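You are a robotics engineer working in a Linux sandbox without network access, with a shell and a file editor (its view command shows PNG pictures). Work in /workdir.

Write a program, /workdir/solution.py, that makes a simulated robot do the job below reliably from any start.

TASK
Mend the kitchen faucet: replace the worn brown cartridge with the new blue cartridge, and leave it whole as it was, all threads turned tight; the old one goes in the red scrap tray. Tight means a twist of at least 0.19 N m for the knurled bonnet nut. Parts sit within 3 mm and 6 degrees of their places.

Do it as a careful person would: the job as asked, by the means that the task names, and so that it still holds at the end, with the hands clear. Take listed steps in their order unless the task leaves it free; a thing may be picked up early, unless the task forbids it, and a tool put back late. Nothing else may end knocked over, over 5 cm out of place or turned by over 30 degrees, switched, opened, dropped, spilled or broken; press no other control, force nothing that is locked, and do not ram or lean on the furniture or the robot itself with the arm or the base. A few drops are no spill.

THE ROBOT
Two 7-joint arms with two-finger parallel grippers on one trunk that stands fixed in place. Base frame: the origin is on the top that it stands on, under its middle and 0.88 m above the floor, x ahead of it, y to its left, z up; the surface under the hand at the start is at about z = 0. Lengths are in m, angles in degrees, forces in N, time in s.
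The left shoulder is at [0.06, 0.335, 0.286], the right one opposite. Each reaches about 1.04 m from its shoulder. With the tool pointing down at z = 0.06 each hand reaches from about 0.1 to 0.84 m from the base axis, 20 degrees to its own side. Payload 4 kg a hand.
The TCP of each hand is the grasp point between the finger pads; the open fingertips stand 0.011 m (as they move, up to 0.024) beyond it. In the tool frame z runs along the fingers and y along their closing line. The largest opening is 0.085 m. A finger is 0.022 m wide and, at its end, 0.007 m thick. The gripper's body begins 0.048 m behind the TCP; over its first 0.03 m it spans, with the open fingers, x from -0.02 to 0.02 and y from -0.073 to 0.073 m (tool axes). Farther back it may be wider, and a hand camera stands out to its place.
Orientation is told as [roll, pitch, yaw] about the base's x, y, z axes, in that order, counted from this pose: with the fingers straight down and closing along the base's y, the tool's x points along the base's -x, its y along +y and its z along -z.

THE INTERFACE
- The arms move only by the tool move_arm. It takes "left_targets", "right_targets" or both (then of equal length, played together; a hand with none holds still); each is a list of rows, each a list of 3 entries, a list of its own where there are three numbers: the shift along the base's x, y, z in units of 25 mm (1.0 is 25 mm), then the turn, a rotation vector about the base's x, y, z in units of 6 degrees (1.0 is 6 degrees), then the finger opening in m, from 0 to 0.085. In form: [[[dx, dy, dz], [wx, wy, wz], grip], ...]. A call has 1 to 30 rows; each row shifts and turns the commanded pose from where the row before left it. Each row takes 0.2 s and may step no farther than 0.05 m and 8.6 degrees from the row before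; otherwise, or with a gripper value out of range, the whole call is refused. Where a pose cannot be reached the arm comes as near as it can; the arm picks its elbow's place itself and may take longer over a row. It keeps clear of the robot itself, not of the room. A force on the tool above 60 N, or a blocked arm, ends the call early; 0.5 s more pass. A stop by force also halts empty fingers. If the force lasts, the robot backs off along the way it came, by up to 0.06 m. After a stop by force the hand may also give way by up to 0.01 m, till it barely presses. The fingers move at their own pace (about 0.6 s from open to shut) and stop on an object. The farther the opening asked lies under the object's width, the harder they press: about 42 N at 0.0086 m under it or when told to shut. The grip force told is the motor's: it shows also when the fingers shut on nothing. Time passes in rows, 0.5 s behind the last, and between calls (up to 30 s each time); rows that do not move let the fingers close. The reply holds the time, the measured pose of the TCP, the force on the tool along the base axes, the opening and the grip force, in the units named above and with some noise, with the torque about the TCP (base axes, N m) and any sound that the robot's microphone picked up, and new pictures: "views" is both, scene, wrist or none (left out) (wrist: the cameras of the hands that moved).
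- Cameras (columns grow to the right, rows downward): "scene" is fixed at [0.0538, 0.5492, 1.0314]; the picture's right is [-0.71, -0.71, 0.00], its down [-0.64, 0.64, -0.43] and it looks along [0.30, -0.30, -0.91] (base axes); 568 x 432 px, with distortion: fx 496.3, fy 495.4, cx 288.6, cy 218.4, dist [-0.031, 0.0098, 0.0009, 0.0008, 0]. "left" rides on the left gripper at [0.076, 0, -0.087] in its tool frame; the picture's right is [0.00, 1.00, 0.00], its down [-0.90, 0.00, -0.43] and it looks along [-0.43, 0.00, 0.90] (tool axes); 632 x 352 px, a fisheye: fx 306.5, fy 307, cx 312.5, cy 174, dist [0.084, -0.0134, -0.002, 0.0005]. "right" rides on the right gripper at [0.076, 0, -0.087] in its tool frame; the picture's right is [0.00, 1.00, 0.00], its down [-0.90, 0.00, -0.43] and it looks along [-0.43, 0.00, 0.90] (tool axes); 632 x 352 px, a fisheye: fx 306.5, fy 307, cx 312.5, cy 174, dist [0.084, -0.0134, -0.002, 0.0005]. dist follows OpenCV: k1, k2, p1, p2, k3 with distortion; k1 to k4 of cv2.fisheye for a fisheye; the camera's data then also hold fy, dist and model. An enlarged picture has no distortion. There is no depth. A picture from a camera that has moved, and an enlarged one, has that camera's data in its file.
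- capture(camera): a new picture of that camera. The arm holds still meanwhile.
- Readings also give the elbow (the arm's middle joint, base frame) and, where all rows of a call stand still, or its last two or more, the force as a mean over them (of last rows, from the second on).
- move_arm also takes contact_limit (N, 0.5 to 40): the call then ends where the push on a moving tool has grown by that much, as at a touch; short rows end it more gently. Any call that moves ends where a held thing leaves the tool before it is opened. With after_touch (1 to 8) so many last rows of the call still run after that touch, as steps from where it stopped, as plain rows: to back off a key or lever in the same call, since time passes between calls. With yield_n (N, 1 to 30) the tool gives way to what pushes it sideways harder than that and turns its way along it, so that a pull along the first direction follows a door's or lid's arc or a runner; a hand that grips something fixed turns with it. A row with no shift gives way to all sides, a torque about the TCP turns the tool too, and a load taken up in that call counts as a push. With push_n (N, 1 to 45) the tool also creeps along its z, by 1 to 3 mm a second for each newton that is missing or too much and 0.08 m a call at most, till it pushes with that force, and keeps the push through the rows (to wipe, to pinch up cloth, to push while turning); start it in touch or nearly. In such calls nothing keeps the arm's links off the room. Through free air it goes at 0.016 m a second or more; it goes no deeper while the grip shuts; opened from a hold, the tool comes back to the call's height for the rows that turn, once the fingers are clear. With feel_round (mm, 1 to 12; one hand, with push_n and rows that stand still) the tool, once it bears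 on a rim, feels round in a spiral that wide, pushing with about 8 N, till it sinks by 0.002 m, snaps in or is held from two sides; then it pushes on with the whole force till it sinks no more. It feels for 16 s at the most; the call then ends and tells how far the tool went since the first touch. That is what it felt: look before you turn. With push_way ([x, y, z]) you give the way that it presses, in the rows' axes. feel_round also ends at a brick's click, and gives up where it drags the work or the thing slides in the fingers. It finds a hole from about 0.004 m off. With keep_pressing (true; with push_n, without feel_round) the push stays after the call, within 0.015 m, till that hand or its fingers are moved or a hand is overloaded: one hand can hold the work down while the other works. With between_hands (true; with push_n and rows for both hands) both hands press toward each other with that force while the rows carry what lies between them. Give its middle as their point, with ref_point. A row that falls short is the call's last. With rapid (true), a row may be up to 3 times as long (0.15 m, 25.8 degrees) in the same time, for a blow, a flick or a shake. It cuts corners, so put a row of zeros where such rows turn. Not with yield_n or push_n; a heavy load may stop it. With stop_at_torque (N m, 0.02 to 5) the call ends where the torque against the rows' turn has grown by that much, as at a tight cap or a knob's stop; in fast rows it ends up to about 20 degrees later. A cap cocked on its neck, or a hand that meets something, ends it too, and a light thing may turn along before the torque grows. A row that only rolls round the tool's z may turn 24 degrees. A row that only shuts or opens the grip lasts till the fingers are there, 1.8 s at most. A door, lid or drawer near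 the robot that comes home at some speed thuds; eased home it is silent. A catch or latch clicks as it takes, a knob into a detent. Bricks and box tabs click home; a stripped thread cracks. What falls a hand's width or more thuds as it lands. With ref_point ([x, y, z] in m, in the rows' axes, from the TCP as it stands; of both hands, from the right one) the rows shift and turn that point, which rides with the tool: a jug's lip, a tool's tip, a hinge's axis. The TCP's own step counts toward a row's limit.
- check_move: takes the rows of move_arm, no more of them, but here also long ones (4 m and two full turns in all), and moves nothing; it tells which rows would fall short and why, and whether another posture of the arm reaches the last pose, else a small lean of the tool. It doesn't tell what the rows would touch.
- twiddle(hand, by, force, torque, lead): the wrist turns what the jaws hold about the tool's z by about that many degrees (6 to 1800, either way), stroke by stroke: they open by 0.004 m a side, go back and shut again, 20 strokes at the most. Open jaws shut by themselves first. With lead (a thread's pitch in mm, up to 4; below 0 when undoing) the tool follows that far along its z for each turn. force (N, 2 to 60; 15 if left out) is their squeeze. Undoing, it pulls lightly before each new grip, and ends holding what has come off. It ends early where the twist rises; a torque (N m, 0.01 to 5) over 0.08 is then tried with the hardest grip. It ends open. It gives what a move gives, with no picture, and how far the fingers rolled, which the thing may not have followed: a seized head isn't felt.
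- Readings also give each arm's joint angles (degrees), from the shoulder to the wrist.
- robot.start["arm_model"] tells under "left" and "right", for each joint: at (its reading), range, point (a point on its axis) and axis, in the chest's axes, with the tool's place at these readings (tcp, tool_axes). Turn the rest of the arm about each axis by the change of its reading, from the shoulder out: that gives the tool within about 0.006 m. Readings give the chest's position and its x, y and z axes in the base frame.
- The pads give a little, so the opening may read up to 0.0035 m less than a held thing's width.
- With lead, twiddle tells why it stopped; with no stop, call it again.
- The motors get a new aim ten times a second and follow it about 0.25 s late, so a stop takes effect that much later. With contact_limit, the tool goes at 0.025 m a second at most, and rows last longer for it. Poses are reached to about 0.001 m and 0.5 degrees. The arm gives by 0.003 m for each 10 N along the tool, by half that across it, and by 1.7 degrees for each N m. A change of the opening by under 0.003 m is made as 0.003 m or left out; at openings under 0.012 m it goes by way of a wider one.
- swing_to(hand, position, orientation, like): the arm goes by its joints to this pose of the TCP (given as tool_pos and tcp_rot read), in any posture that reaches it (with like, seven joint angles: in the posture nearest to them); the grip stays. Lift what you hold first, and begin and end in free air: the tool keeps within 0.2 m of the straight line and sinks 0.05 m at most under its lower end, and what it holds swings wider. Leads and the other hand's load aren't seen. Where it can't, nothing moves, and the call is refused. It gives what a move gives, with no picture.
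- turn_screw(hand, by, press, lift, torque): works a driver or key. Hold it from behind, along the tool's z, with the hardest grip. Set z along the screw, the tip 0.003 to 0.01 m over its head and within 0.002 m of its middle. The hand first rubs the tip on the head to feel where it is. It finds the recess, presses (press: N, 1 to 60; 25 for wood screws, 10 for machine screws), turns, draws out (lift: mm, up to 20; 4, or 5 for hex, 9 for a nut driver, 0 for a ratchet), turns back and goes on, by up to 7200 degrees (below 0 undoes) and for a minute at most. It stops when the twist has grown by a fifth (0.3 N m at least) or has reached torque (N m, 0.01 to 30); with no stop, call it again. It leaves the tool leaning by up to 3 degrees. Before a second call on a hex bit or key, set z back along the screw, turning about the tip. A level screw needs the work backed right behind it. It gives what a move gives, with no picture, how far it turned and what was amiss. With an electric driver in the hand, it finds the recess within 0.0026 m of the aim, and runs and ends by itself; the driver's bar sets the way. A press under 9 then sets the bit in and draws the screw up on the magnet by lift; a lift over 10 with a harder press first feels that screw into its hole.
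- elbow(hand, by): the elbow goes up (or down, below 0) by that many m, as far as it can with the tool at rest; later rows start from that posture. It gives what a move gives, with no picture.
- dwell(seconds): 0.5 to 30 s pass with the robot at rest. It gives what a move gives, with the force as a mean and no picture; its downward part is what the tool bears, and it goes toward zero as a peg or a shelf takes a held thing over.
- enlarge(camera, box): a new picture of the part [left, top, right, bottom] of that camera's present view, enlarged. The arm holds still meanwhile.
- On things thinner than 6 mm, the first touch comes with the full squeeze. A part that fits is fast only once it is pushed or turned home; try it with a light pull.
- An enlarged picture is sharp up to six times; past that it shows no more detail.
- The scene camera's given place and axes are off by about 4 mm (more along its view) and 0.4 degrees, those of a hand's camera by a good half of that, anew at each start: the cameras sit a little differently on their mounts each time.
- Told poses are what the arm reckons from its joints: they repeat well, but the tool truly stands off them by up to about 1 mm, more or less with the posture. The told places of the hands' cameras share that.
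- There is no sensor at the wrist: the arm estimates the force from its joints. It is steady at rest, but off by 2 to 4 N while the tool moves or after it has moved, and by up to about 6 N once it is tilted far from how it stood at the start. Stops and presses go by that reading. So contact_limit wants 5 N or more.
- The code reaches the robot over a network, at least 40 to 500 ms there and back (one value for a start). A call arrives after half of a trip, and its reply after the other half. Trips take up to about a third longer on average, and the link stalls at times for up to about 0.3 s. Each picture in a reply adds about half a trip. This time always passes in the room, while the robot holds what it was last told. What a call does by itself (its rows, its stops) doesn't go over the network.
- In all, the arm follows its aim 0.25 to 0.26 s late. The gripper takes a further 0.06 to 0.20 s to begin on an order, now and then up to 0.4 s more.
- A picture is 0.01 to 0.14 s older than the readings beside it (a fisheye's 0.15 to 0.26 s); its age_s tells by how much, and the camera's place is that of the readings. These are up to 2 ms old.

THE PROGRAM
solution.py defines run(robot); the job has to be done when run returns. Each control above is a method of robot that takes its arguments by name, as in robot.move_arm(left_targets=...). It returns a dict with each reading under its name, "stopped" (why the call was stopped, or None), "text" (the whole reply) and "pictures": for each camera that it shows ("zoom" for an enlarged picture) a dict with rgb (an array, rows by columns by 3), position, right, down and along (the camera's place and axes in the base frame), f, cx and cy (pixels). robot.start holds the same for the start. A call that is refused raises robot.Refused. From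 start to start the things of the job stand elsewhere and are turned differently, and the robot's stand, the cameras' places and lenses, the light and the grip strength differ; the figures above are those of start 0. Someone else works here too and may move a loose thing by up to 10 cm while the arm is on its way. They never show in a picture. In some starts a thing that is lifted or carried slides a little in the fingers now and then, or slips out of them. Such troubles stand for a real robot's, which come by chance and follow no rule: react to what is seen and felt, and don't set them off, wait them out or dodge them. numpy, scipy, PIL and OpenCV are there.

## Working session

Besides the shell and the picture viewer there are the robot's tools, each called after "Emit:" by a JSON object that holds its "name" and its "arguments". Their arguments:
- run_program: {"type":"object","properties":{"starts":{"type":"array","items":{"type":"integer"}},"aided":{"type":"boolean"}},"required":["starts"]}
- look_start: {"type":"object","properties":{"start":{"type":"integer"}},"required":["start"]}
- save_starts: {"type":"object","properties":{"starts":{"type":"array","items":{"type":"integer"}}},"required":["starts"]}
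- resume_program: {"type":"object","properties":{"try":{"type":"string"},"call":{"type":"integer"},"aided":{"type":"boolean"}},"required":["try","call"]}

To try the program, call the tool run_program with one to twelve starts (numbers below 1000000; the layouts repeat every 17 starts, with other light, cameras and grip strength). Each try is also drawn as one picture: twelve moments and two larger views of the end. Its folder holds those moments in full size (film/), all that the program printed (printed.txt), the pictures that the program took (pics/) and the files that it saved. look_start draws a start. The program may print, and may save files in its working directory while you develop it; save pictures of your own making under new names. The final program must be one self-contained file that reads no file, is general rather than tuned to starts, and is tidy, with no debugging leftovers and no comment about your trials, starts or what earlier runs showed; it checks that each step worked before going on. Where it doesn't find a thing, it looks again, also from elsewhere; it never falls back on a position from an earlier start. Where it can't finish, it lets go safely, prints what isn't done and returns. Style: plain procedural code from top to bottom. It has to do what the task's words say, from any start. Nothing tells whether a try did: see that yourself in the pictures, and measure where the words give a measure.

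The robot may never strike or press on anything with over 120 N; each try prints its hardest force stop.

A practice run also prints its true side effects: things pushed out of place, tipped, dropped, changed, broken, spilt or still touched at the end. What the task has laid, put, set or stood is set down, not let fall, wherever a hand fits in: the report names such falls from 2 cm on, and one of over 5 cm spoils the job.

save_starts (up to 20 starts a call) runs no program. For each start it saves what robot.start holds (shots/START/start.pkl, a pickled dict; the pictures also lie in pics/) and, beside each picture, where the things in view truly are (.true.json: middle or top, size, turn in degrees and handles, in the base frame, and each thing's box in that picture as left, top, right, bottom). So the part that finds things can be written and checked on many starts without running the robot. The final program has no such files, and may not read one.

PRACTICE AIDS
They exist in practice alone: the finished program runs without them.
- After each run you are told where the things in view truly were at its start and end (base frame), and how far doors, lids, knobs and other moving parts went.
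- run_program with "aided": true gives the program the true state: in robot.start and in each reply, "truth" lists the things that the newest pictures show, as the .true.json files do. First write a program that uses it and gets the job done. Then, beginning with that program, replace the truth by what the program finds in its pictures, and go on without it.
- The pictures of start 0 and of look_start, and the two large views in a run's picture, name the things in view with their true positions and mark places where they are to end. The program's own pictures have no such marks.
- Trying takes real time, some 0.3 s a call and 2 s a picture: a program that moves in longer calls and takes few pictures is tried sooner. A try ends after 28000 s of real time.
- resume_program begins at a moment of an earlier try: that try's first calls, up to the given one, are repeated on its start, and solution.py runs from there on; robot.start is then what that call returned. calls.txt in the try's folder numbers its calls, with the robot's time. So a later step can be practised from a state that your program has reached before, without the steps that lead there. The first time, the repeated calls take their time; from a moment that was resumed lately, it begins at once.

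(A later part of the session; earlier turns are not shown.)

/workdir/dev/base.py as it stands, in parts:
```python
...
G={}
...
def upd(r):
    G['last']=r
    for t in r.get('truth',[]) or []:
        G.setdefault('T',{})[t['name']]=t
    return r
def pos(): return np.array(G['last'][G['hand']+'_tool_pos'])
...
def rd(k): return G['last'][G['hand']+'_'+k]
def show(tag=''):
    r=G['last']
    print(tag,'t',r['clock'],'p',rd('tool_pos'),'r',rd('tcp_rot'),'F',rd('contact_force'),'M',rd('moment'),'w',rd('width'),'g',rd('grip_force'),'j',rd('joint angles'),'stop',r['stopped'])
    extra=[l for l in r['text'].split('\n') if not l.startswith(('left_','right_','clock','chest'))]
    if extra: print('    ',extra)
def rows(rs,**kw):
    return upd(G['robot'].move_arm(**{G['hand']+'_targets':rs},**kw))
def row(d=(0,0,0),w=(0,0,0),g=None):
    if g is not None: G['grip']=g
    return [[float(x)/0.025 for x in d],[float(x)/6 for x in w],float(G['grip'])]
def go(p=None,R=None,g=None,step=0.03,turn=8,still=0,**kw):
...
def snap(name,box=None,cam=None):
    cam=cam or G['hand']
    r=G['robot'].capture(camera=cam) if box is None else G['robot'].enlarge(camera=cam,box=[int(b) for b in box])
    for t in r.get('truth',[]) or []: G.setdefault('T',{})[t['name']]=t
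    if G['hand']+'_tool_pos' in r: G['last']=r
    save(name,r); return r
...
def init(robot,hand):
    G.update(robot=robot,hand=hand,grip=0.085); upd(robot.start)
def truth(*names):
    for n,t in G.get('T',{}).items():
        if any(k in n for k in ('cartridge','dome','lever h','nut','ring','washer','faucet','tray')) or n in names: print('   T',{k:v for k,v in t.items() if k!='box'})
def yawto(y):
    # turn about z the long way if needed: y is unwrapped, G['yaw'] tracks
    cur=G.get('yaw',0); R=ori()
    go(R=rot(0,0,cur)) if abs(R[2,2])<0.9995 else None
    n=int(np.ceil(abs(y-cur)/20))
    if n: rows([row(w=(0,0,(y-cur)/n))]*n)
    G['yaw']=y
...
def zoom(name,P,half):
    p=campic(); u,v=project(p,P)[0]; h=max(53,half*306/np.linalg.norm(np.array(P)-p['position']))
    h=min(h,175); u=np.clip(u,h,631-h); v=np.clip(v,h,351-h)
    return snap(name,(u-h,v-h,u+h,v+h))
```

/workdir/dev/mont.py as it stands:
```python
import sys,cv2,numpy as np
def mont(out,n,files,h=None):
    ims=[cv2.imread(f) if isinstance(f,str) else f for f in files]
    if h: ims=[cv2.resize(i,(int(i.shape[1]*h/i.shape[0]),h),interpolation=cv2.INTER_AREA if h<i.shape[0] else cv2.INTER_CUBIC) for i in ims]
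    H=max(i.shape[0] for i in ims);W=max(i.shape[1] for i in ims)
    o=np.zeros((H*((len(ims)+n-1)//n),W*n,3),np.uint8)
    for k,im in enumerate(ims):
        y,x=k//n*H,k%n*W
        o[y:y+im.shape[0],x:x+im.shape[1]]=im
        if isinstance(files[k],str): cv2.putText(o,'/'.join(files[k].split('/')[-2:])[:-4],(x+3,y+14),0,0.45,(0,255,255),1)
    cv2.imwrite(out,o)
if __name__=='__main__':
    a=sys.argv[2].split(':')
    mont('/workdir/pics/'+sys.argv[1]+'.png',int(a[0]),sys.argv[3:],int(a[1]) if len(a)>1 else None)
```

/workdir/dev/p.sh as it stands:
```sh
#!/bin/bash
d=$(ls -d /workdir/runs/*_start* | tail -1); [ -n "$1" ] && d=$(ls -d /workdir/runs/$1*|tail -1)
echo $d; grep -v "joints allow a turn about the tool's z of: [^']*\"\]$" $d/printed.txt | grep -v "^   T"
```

View /workdir/pics/a.png

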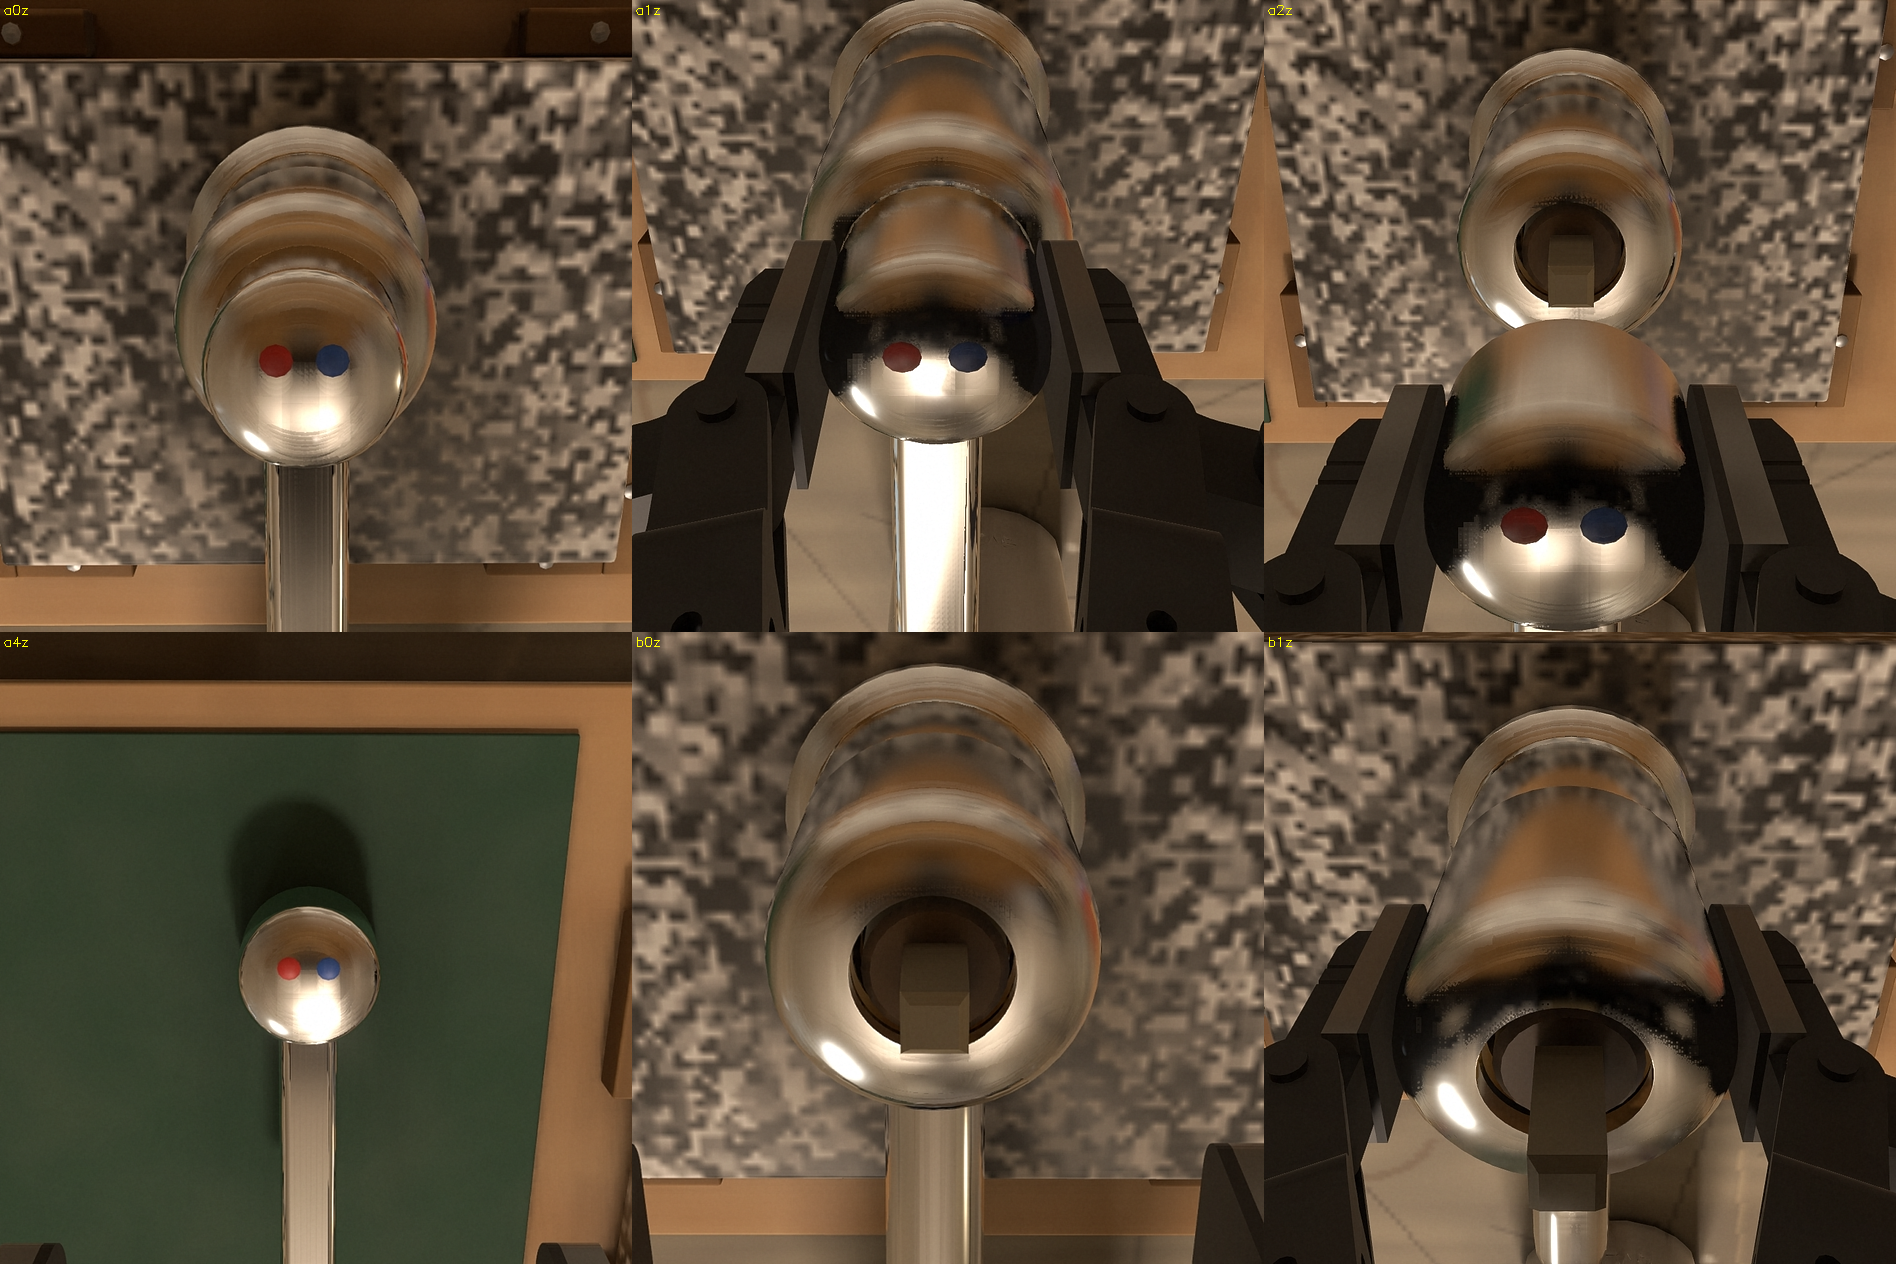

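View /workdir/pics/b.png

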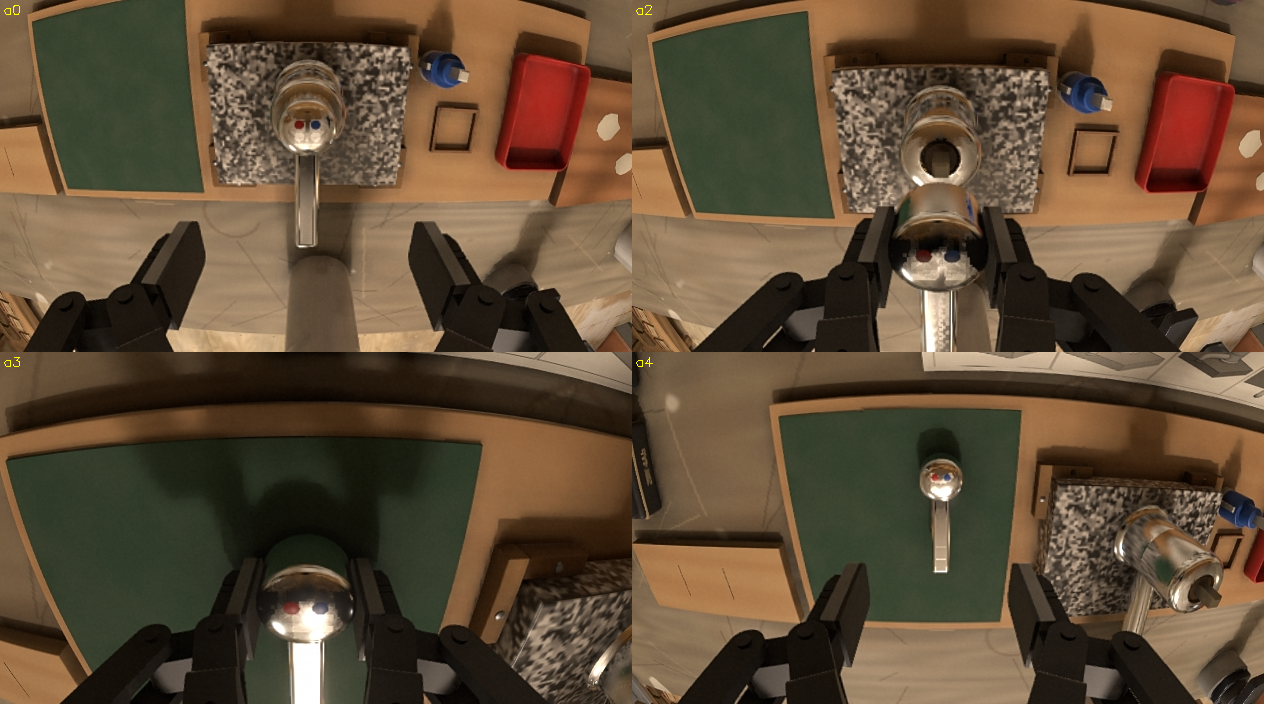

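```bash
cd /workdir; cat > dev/e3.py <<'EOF'
def run(robot):
    init(robot,'left'); G['grip']=0.0
    c=np.array([0.344,0.333,0]); a=-3
    ex=np.array([np.cos(np.radians(a)),np.sin(np.radians(a)),0]); ey=np.array([-ex[1],ex[0],0]); ez=np.array([0,0,1.])
    go(c+ez*0.215,step=0.015); snap('c0'); zoom('c0z',c+ez*0.17,0.06)
    m=c+ey*0.29+ex*0.05
    go(m+ez*0.215); go(m+ez*0.06); go(m+ez*0.04,step=0.004,contact_limit=6); show('down')
    rows([row(g=0.075)]); go(m+ez*0.18); snap('c1'); zoom('c1z',m+ez*0.04,0.05)
    go(c+ez*0.22); snap('d0'); zoom('d0z',c+ez*0.12,0.05)
    go(c+ez*0.128,g=0.07,step=0.015); zoom('d1z',c+ez*0.12,0.05); show('at nut')
    for i in range(3):
        r=upd(robot.twiddle(hand='left',by=-720,force=30,torque=1.0,lead=-1.5)); show('tw'); print(r['text'][-600:]); snap(f'd2{i}'); truth()
        if rd('width')<0.051: break
EOF
cat dev/base.py dev/e3.py > solution.py
```

```text
(no output)
```

Emit:
{"name": "resume_program", "arguments": {"try": "004_start1", "call": 36, "aided": true}}

```text
start 1: the program ran to its end; ended at 172 s after 19 calls; force stops 0; side effects: fc nut is still touched; picture: runs/005_start1/film.png
truly, at the start (base frame, m): new blue cartridge middle [0.367, 0.197, 0.053], turned 170.0 degrees; dome cover middle [0.344, 0.333, 0.112], turned -93.0 degrees; lever handle middle [0.31, 0.335, 0.155], turned -93.0 degrees; red scrap tray top [0.317, 0.044, 0.019], turned -93.0 degrees; outlet tester middle [0.564, 0.068, 0.377], turned -93.0 degrees; sander switch middle [0.496, -0.004, 0.108], turned to -25.0 degrees (shut -25.0, open 25.0); laser measure middle [0.609, 0.326, 0.374], turned 177.0 degrees; tape measure middle [0.586, -0.064, 0.38], turned -113.0 degrees; red scrap tray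 middle [0.317, 0.044, 0.029], turned -93.0 degrees; line laser middle [0.601, 0.196, 0.408], turned 177.0 degrees; orbital sander middle [0.539, -0.02, 0.078], turned 87.0 degrees; stud finder middle [0.627, 0.645, 0.376], turned 177.0 degrees; carpenters pencil middle [0.575, -0.173, 0.364], turned 180.0 degrees; stud finder button middle [0.642, 0.644, 0.395], slid to -0.0 (shut 0.0, open 0.003); sander battery middle [0.616, -0.013, 0.083], turned 87.0 degrees; faucet body middle [0.296, 0.336, 0.058], turned -93.0 degrees
truly, at the end (base frame, m): new blue cartridge middle [0.367, 0.197, 0.053], turned 170.0 degrees; pressure ring middle [0.344, 0.333, 0.123], turned -93.0 degrees; dome cover middle [0.409, 0.621, 0.042], turned -93.0 degrees; knurled bonnet nut middle [0.343, 0.333, 0.12], turned 135.0 degrees; lever handle middle [0.372, 0.532, 0.035], turned -93.0 degrees; worn brown cartridge middle [0.342, 0.333, 0.117], turned -93.0 degrees; red scrap tray top [0.317, 0.044, 0.019], turned -93.0 degrees; faucet body middle [0.296, 0.336, 0.058], turned -93.0 degrees; faucet job board middle [0.334, 0.334, 0.015], turned -93.0 degrees; outlet tester middle [0.564, 0.068, 0.377], turned -93.0 degrees; sander switch middle [0.496, -0.004, 0.108], turned to -25.0 degrees (shut -25.0, open 25.0); faucet leaflet middle [0.585, 0.326, 0.133], turned -92.0 degrees; tape measure middle [0.586, -0.064, 0.38], turned -113.0 degrees; red scrap tray middle [0.317, 0.044, 0.029], turned -93.0 degrees; line laser middle [0.601, 0.196, 0.408], turned 177.0 degrees; orbital sander middle [0.539, -0.02, 0.078], turned 87.0 degrees
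truly, parts that move: sander switch turns from -25 (shut) to 25 (open) degrees: -25 at the start, -25 to -25 on the way, -25 at the end; stud finder button slides from 0 (shut) to 3 (open) mm: -0 at the start, -0 to -0 on the way, -0 at the end; sanding pad turns from 0 (shut) to 360 (open) degrees: -0 at the start, -0 to -0 on the way, -0 at the end; charged battery gauge button slides from 0 (shut) to 2 (open) mm: -0 at the start, -0 to -0 on the way, -0 at the end
: [0.037, 0.037, 0.008], 'yaw': -93.0, 'tilt': 0, 'foot_top_z': [0.119, 0.127]}
tw t 172.3 p [0.3432, 0.3325, 0.1381] r [-0.1, 0.1, 46.2] F [-1.6, 0.1, -0.6] M [0.0, -0.14, -0.2] w 0.0499 g 49.0 j [60.2, 39.0, 91.8, 131.5, -46.6, 60.1, -166.2] stop it has come off its thread and is still held
     ['fingers rolled: -590.0', 'strokes: 4', 'stopped: it has come off its thread and is still held']
t_grip_force: 49.0
left_joint angles: [60.2, 39.0, 91.8, 131.5, -46.6, 60.1, -166.2]
left_elbow: [0.2041, 0.102, 0.609]
right_tool_pos: [0.3704, 0.0662, 0.2962]
right_tcp_rot: [0.0, 0.0, 0.0]
right_contact_force: [-0.1, -0.2, 0.1]
right_moment: [0.03, -0.02, 0.01]
right_width: 0.0851
right_grip_force: 0.2
right_joint angles: [52.0, 27.4, 0.4, 72.5, -0.2, 80.1, 128.4]
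right_elbow: [0.183, -0.1809, 0.659]
chest position: [0.0001, -0.0001, 0.2857]
chest axes: [[1.0, 0.0, 0.0], [0.0, 1.0, 0.0], [0.0, 0.0, 1.0]]
fingers rolled: -590.0
strokes: 4
stopped: it has come off its thread and is still held
   T {'name': 'new blue cartridge', 'centre': [0.367, 0.197, 0.053], 'size': [0.035, 0.038, 0.076], 'yaw': 170.0, 'tilt': 0, 'foot_top_z': [0.015, 0.091]}
   T {'name': 'dome cover', 'centre': [0.409, 0.621, 0.042], 'size': [0.056, 0.056, 0.049], 'yaw': -93.0, 'tilt': 0, 'foot_top_z': [0.017, 0.066]}
   T {'name': 'lever handle', 'centre': [0.372, 0.532, 0.035], 'size': [0.038, 0.105, 0.035], 'yaw': -93.0, 'tilt': 0, 'foot_top_z': [0.017, 0.052]}
   T {'name': 'red scrap tray', 'centre': [0.317, 0.044, 0.029], 'size': [0.11, 0.14, 0.028], 'yaw': -93.0, 'tilt': 0, 'foot_top_z': [0.015, 0.043]}
   T {'name': 'faucet body', 'centre': [0.296, 0.336, 0.058], 'size': [0.2, 0.196, 0.086], 'yaw': -93.0, 'tilt': 0, 'foot_top_z': [0.015, 0.101]}
   T {'name': 'faucet job board', 'centre': [0.334, 0.334, 0.015], 'size': [0.72, 0.26, 0.029], 'yaw': -93.0, 'tilt': 0, 'foot_top_z': [0.0, 0.029]}
   T {'name': 'faucet leaflet', 'centre': [0.585, 0.326, 0.133], 'size': [0.42, 0.193, 0.265], 'yaw': -92.0, 'tilt': 0, 'foot_top_z': [0.0, 0.265]}
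   T {'name': 'knurled bonnet nut', 'centre': [0.343, 0.333, 0.12], 'size': [0.05, 0.05, 0.042], 'yaw': 135.0, 'tilt': 0, 'foot_top_z': [0.099, 0.142]}
   T {'name': 'worn brown cartridge', 'centre': [0.342, 0.333, 0.117], 'size': [0.035, 0.038, 0.076], 'yaw': -93.0, 'tilt': 0, 'foot_top_z': [0.079, 0.155]}
   T {'name': 'pressure ring', 'centre': [0.344, 0.333, 0.123], 'size': [0.037, 0.037, 0.008], 'yaw': -93.0, 'tilt': 0, 'foot_top_z': [0.119, 0.127]}
```

```bash
cd /workdir; cd runs/005_start1; grep -E "^(tw|at nut|down|     \[)|bonnet" printed.txt; cat calls.txt | tail -8; python3 ../../dev/mont.py a 3 c0z.png c1z.png d0z.png d1z.png d2*.png
```

```text
down t 46.6 p [0.4097, 0.6205, 0.0519] r [0.0, 0.1, 176.8] F [-0.8, -1.6, 2.3] M [0.4, -0.12, -0.08] w 0.0561 g 48.7 j [-10.0, 46.6, 47.2, 105.2, -45.2, 48.9, 83.2] stop stopped in row 4 (left hand): the force on the tool changed by as much as was asked; the commanded pose now lies on the row's line, as far along as the tool got
     ["left joints allow a turn about the tool's z of: [190.0, -280.0]", "stopped in row 4 (left hand): the force on the tool changed by as much as was asked; the commanded pose now lies on the row's line, as far along as the tool got"]
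at nut t 54.5 p [0.3442, 0.3326, 0.1285] r [0.0, 0.0, 176.8] F [-1.5, 0.3, 1.4] M [0.24, -0.07, -0.01] w 0.0708 g 0.1 j [47.4, 21.1, 61.4, 132.0, -28.6, 41.1, 37.9] stop None
     ["left joints allow a turn about the tool's z of: [260.0, -150.0]"]
tw t 128.2 p [0.3438, 0.3329, 0.1312] r [-0.2, -0.2, 176.5] F [-0.7, -0.8, 1.2] M [0.04, 0.1, -0.2] w 0.0744 g 0.1 j [20.3, 14.1, 25.1, 130.9, -9.6, 36.9, 15.4] stop None
     ['fingers rolled: -720.0', 'strokes: 6']
   T {'name': 'knurled bonnet nut', 'centre': [0.344, 0.333, 0.114], 'size': [0.05, 0.05, 0.042], 'yaw': -94.0, 'tilt': 0, 'foot_top_z': [0.093, 0.135]}
tw t 172.3 p [0.3432, 0.3325, 0.1381] r [-0.1, 0.1, 46.2] F [-1.6, 0.1, -0.6] M [0.0, -0.14, -0.2] w 0.0499 g 49.0 j [60.2, 39.0, 91.8, 131.5, -46.6, 60.1, -166.2] stop it has come off its thread and is still held
     ['fingers rolled: -590.0', 'strokes: 4', 'stopped: it has come off its thread and is still held']
   T {'name': 'knurled bonnet nut', 'centre': [0.343, 0.333, 0.12], 'size': [0.05, 0.05, 0.042], 'yaw': 135.0, 'tilt': 0, 'foot_top_z': [0.099, 0.142]}
48 52.3 s capture
49 52.4 s enlarge
50 54.5 s move_arm
51 54.5 s enlarge
52 128.2 s twiddle
53 128.2 s capture
54 172.3 s twiddle
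55 172.4 s capture
```

View /workdir/pics/a.png

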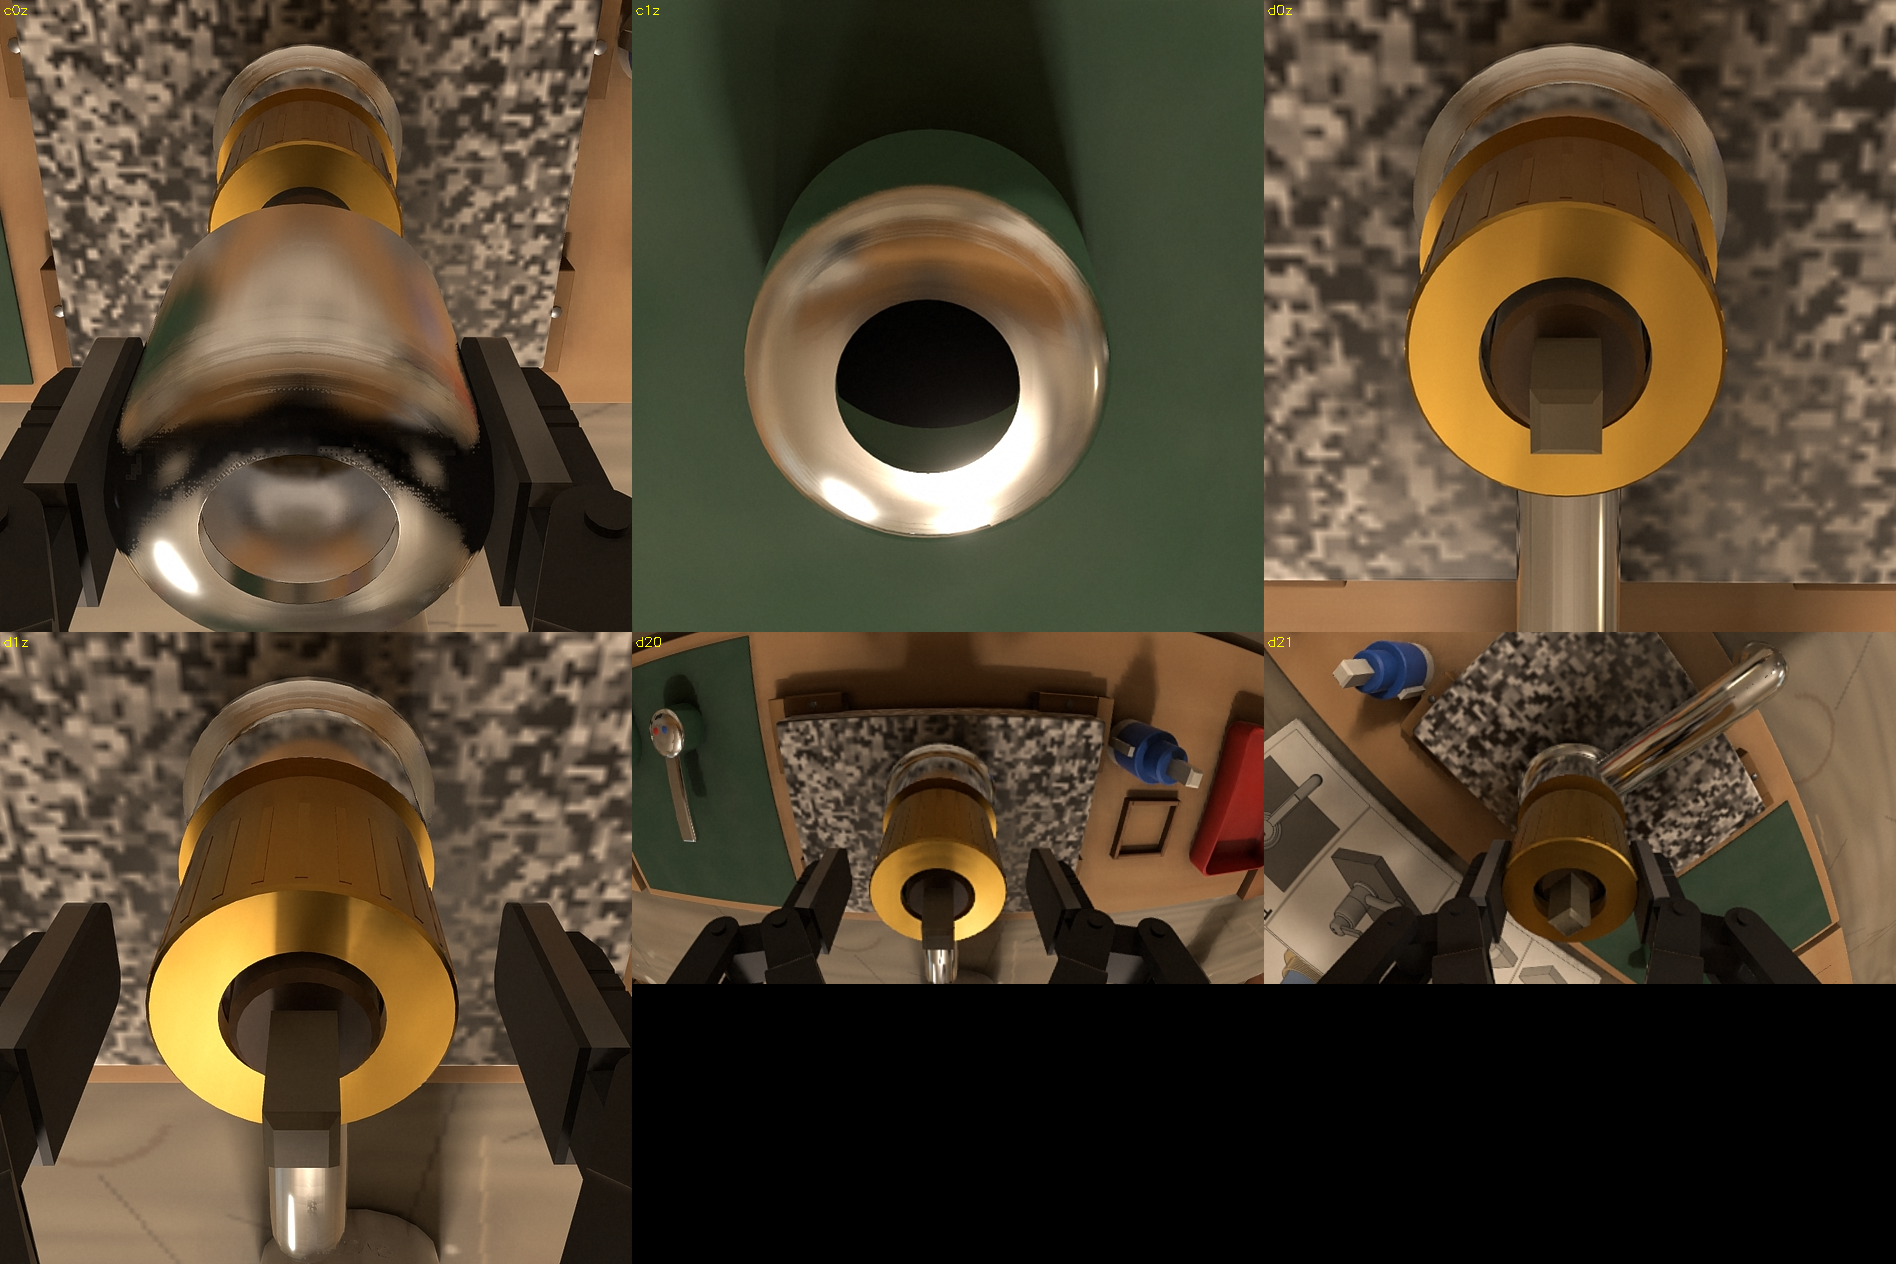

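```bash
cd /workdir; cat > dev/e4.py <<'EOF'
def run(robot):
    init(robot,'left'); G['grip']=0.0
    c=np.array([0.344,0.333,0]); a=-3
    ex=np.array([np.cos(np.radians(a)),np.sin(np.radians(a)),0]); ey=np.array([-ex[1],ex[0],0]); ez=np.array([0,0,1.])
    go(pos()+ez*0.075,step=0.015); snap('e0'); zoom('e0z',c+ez*0.19,0.06)
    G['yaw']=46.2; yawto(-183)
    m=c+ey*0.29-ex*0.05
    go(m+ez*0.215); go(m+ez*0.065); go(m+ez*0.04,step=0.004,contact_limit=6); show('down')
    rows([row(g=0.07)]); go(m+ez*0.18); snap('e1'); zoom('e1z',m+ez*0.04,0.05)
    go(c+ez*0.22); snap('f0'); zoom('f0z',c+ez*0.12,0.05)
    go(c+ez*0.143,g=0.055,step=0.015); zoom('f1z',c+ez*0.12,0.05); show('at ring')
    rows([row(g=0.033)]); show('ring'); zoom('f2z',c+ez*0.12,0.05)
    go(c+ez*0.21,step=0.01); show('ring up'); zoom('f3z',c+ez*0.17,0.05); truth()
    m=c+ey*0.21-ex*0.08
    go(m+ez*0.215); go(m+ez*0.055); go(m+ez*0.03,step=0.004,contact_limit=6); show('down')
    rows([row(g=0.055)]); go(m+ez*0.14); snap('g1'); zoom('g1z',m+ez*0.02,0.04)
    go(c+ez*0.22); zoom('g2z',c+ez*0.12,0.05)
    yawto(-60); zoom('g3z',c+ez*0.12,0.05); yawto(-183)
    go(c+ez*0.128,g=0.055,step=0.015); rows([row(g=0.0)]); show('old')
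    for i in range(10):
        rows([row((0,0,0.002))]*1); show('pull')
    go(c+ez*0.21,step=0.01); zoom('h0z',c+ez*0.17,0.06)
    m=np.array([0.317,0.044,0])
    go(m+ez*0.21); go(m+ez*0.085); go(m+ez*0.05,step=0.004,contact_limit=6); show('down')
    rows([row(g=0.055)]); go(m+ez*0.2); zoom('h1z',m+ez*0.04,0.06)
    go(c+ez*0.2); go(c+ez*0.17); zoom('h2z',c+ez*0.09,0.04)
    go(c+ez*0.17-ex*0.06); zoom('h3z',c+ez*0.09,0.04); go(c+ez*0.17)
    yawto(-60); zoom('h4z',c+ez*0.09,0.04); yawto(-183)
    truth()
EOF
cat dev/base.py dev/e4.py > solution.py
```

```text
(no output)
```

Emit:
{"name": "resume_program", "arguments": {"try": "005_start1", "call": 55, "aided": true}}

```text
start 1: the program ran to its end; ended at 244 s after 62 calls; force stops 0; side effects: fc worn was dropped, not set down; picture: runs/006_start1/film.png
truly, at the start (base frame, m): new blue cartridge middle [0.367, 0.197, 0.053], turned 170.0 degrees; dome cover middle [0.344, 0.333, 0.112], turned -93.0 degrees; lever handle middle [0.31, 0.335, 0.155], turned -93.0 degrees; red scrap tray top [0.317, 0.044, 0.019], turned -93.0 degrees; outlet tester middle [0.564, 0.068, 0.377], turned -93.0 degrees; sander switch middle [0.496, -0.004, 0.108], turned to -25.0 degrees (shut -25.0, open 25.0); laser measure middle [0.609, 0.326, 0.374], turned 177.0 degrees; tape measure middle [0.586, -0.064, 0.38], turned -113.0 degrees; red scrap tray middle [0.317, 0.044, 0.029], turned -93.0 degrees; line laser middle [0.601, 0.196, 0.408], turned 177.0 degrees; orbital sander middle [0.539, -0.02, 0.078], turned 87.0 degrees; stud finder middle [0.627, 0.645, 0.376], turned 177.0 degrees; carpenters pencil middle [0.575, -0.173, 0.364], turned 180.0 degrees; stud finder button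 middle [0.642, 0.644, 0.395], slid to -0.0 (shut 0.0, open 0.003); sander battery middle [0.616, -0.013, 0.083], turned 87.0 degrees; faucet body middle [0.296, 0.336, 0.058], turned -93.0 degrees
truly, at the end (base frame, m): new blue cartridge middle [0.367, 0.197, 0.053], turned 170.0 degrees; pressure ring middle [0.276, 0.547, 0.021], turned -93.0 degrees; dome cover middle [0.409, 0.621, 0.042], turned -93.0 degrees; knurled bonnet nut middle [0.309, 0.625, 0.038], turned -94.0 degrees; lever handle middle [0.372, 0.532, 0.035], turned -93.0 degrees; worn brown cartridge middle [0.379, 0.112, 0.033], turned -114.0 degrees; red scrap tray top [0.317, 0.042, 0.019], turned -95.0 degrees; faucet body middle [0.296, 0.336, 0.058], turned -93.0 degrees; faucet job board middle [0.334, 0.334, 0.015], turned -93.0 degrees; outlet tester middle [0.564, 0.068, 0.377], turned -93.0 degrees; sander switch middle [0.496, -0.004, 0.108], turned to -25.0 degrees (shut -25.0, open 25.0); faucet leaflet middle [0.585, 0.326, 0.133], turned -92.0 degrees; tape measure middle [0.586, -0.064, 0.38], turned -113.0 degrees; red scrap tray middle [0.317, 0.042, 0.029], turned -95.0 degrees; line laser middle [0.601, 0.196, 0.408], turned 177.0 degrees; orbital sander middle [0.539, -0.02, 0.078], turned 87.0 degrees
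truly, parts that move: sander switch turns from -25 (shut) to 25 (open) degrees: -25 at the start, -25 to -25 on the way, -25 at the end; stud finder button slides from 0 (shut) to 3 (open) mm: -0 at the start, -0 to -0 on the way, -0 at the end; sanding pad turns from 0 (shut) to 360 (open) degrees: -0 at the start, -0 to -0 on the way, -0 at the end
8, -8.2, 39.6, 13.2] stop None
     ["left joints allow a turn about the tool's z of: [260.0, -240.0]"]
pull t 224.6 p [0.3439, 0.3324, 0.1458] r [-0.2, -0.2, 177.2] F [-0.1, 0.2, -1.5] M [0.13, -0.01, -0.36] w 0.0348 g 49.1 j [21.9, 12.0, 26.4, 129.6, -7.9, 40.1, 12.9] stop None
     ["left joints allow a turn about the tool's z of: [260.0, -240.0]"]
pull t 225.4 p [0.3437, 0.3323, 0.1477] r [-0.2, -0.2, 177.2] F [-1.0, -1.4, -1.5] M [0.28, -0.08, -0.34] w 0.0348 g 49.0 j [22.0, 11.7, 26.5, 129.4, -7.7, 40.5, 12.6] stop None
     ["left joints allow a turn about the tool's z of: [260.0, -240.0]"]
down t 231.9 p [0.329, 0.1575, 0.2096] r [4.8, -0.7, -179.5] F [2.2, 22.6, -2.7] M [-3.02, 0.58, 1.18] w 0.0348 g 48.3 j [39.1, 7.4, 12.4, 118.8, -7.7, 52.7, -22.7] stop None
     ['left hand out of reach, approached as far as the arm can: row 1 (row 1: the arm would meet the other arm; short by 0.004 m and 0.0 degrees)', "left joints allow a turn about the tool's z of: [130.0, -150.0]"]
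   T {'name': 'new blue cartridge', 'centre': [0.367, 0.197, 0.053], 'size': [0.035, 0.038, 0.076], 'yaw': 170.0, 'tilt': 0, 'foot_top_z': [0.015, 0.091]}
   T {'name': 'pressure ring', 'centre': [0.276, 0.547, 0.021], 'size': [0.037, 0.037, 0.008], 'yaw': -93.0, 'tilt': 0, 'foot_top_z': [0.017, 0.025]}
   T {'name': 'dome cover', 'centre': [0.409, 0.621, 0.042], 'size': [0.056, 0.056, 0.049], 'yaw': -93.0, 'tilt': 0, 'foot_top_z': [0.017, 0.066]}
   T {'name': 'knurled bonnet nut', 'centre': [0.309, 0.625, 0.038], 'size': [0.05, 0.05, 0.042], 'yaw': -94.0, 'tilt': 0, 'foot_top_z': [0.017, 0.059]}
   T {'name': 'lever handle', 'centre': [0.372, 0.532, 0.035], 'size': [0.038, 0.105, 0.035], 'yaw': -93.0, 'tilt': 0, 'foot_top_z': [0.017, 0.052]}
   T {'name': 'worn brown cartridge', 'centre': [0.379, 0.112, 0.033], 'size': [0.035, 0.038, 0.076], 'yaw': -114.0, 'tilt': 90, 'foot_top_z': [0.01, 0.057]}
   T {'name': 'red scrap tray', 'centre': [0.317, 0.042, 0.029], 'size': [0.11, 0.14, 0.028], 'yaw': -95.0, 'tilt': 0, 'foot_top_z': [0.015, 0.043]}
   T {'name': 'faucet body', 'centre': [0.296, 0.336, 0.058], 'size': [0.2, 0.196, 0.086], 'yaw': -93.0, 'tilt': 0, 'foot_top_z': [0.015, 0.101]}
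   T {'name': 'faucet job board', 'centre': [0.334, 0.334, 0.015], 'size': [0.72, 0.26, 0.029], 'yaw': -93.0, 'tilt': 0, 'foot_top_z': [0.0, 0.029]}
   T {'name': 'faucet leaflet', 'centre': [0.585, 0.326, 0.133], 'size': [0.42, 0.193, 0.265], 'yaw': -92.0, 'tilt': 0, 'foot_top_z': [0.0, 0.265]}
```

```bash
cd /workdir; dev/p.sh | cut -c1-220; cd runs/006_start1; python3 ../../dev/mont.py a 3 e0z.png e1z.png f0z.png f2z.png f3z.png g1z.png;  python3 ../../dev/mont.py b 3 g3z.png h0z.png h1z.png h2z.png h3z.png h4z.png
```

```text
/workdir/runs/006_start1
down t 184.9 p [0.3094, 0.6252, 0.0559] r [-0.2, 0.1, 176.8] F [0.1, -0.5, 2.4] M [0.12, 0.31, 0.03] w 0.0499 g 48.7 j [-31.5, 34.6, 25.7, 118.0, -26.9, 32.7, 79.4] stop stopped in row 5 (left hand): the force on the too
     ["left joints allow a turn about the tool's z of: [190.0, -300.0]", "stopped in row 5 (left hand): the force on the tool changed by as much as was asked; the commanded pose now lies on the row's line, as far along a
at ring t 193.7 p [0.3436, 0.3334, 0.1418] r [-0.3, 0.0, 176.8] F [-1.4, -1.9, -2.1] M [0.26, 0.03, 0.05] w 0.0552 g 0.1 j [16.4, 12.1, 19.9, 130.0, -6.1, 38.8, 11.1] stop None
ring t 195.1 p [0.3436, 0.3333, 0.142] r [-0.3, 0.0, 176.8] F [-1.3, -1.9, -1.8] M [0.24, 0.05, 0.05] w 0.0367 g 18.7 j [16.4, 12.0, 19.9, 130.0, -6.0, 38.7, 11.0] stop None
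ring up t 197.2 p [0.3447, 0.3331, 0.2106] r [-0.3, 0.1, 176.8] F [-0.1, 1.3, 1.4] M [-0.06, 0.16, -0.24] w 0.0367 g 18.7 j [18.2, 3.8, 20.0, 122.6, -1.2, 53.7, 5.7] stop None
down t 203.5 p [0.2755, 0.5464, 0.0399] r [-0.2, 0.1, 176.8] F [-1.0, 1.7, -0.7] M [-0.27, 0.01, -0.15] w 0.0367 g 18.1 j [-28.8, 31.1, 21.8, 133.3, -33.1, 20.4, 82.3] stop stopped in row 7 (left hand): the force on the 
     ["left joints allow a turn about the tool's z of: [200.0, -300.0]", "stopped in row 7 (left hand): the force on the tool changed by as much as was asked; the commanded pose now lies on the row's line, as far along a
old t 217.5 p [0.3438, 0.333, 0.1277] r [-0.2, -0.2, 177.2] F [0.8, 0.6, 0.7] M [0.08, 0.15, -0.06] w 0.0348 g 48.5 j [20.6, 14.6, 25.6, 131.2, -10.3, 36.1, 15.5] stop None
pull t 218.3 p [0.3436, 0.3332, 0.1298] r [-0.2, -0.2, 177.1] F [-0.1, 1.6, 0.7] M [0.02, 0.05, -0.18] w 0.0348 g 48.5 j [20.8, 14.3, 25.7, 131.1, -10.1, 36.5, 15.3] stop None
pull t 219.1 p [0.3438, 0.3331, 0.1317] r [-0.2, -0.2, 177.1] F [-0.7, 1.3, 1.2] M [0.04, -0.09, -0.29] w 0.0348 g 48.9 j [20.9, 14.0, 25.8, 130.9, -9.8, 36.9, 15.0] stop None
pull t 219.9 p [0.344, 0.3333, 0.1335] r [-0.2, -0.1, 177.2] F [-0.6, 2.0, -1.0] M [-0.03, -0.13, -0.36] w 0.0348 g 48.5 j [21.0, 13.8, 25.9, 130.7, -9.6, 37.3, 14.7] stop None
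pull t 220.7 p [0.3439, 0.333, 0.1357] r [-0.2, -0.1, 177.2] F [1.4, 0.2, -2.7] M [0.17, 0.2, -0.29] w 0.0348 g 48.7 j [21.2, 13.4, 26.0, 130.6, -9.3, 37.8, 14.4] stop None
pull t 221.4 p [0.3438, 0.3325, 0.1376] r [-0.3, -0.1, 177.2] F [0.6, 2.1, -0.7] M [0.12, -0.04, -0.29] w 0.0348 g 49.1 j [21.6, 13.1, 26.1, 130.4, -8.9, 38.2, 13.8] stop None
pull t 222.2 p [0.3437, 0.3326, 0.1395] r [-0.2, -0.2, 177.1] F [-0.5, 0.8, -0.4] M [0.12, -0.03, -0.28] w 0.0348 g 48.1 j [21.6, 12.9, 26.2, 130.2, -8.7, 38.7, 13.7] stop None
pull t 223.0 p [0.3441, 0.3325, 0.1417] r [-0.2, -0.2, 177.1] F [-0.9, -1.1, 0.6] M [0.36, -0.07, -0.25] w 0.0348 g 49.1 j [21.7, 12.5, 26.3, 130.0, -8.4, 39.2, 13.4] stop None
pull t 223.8 p [0.3443, 0.3325, 0.1437] r [-0.2, -0.1, 177.1] F [-1.3, 0.1, -0.5] M [0.08, -0.06, -0.34] w 0.0348 g 49.1 j [21.8, 12.2, 26.3, 129.8, -8.2, 39.6, 13.2] stop None
pull t 224.6 p [0.3439, 0.3324, 0.1458] r [-0.2, -0.2, 177.2] F [-0.1, 0.2, -1.5] M [0.13, -0.01, -0.36] w 0.0348 g 49.1 j [21.9, 12.0, 26.4, 129.6, -7.9, 40.1, 12.9] stop None
pull t 225.4 p [0.3437, 0.3323, 0.1477] r [-0.2, -0.2, 177.2] F [-1.0, -1.4, -1.5] M [0.28, -0.08, -0.34] w 0.0348 g 49.0 j [22.0, 11.7, 26.5, 129.4, -7.7, 40.5, 12.6] stop None
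down t 231.9 p [0.329, 0.1575, 0.2096] r [4.8, -0.7, -179.5] F [2.2, 22.6, -2.7] M [-3.02, 0.58, 1.18] w 0.0348 g 48.3 j [39.1, 7.4, 12.4, 118.8, -7.7, 52.7, -22.7] stop None
```

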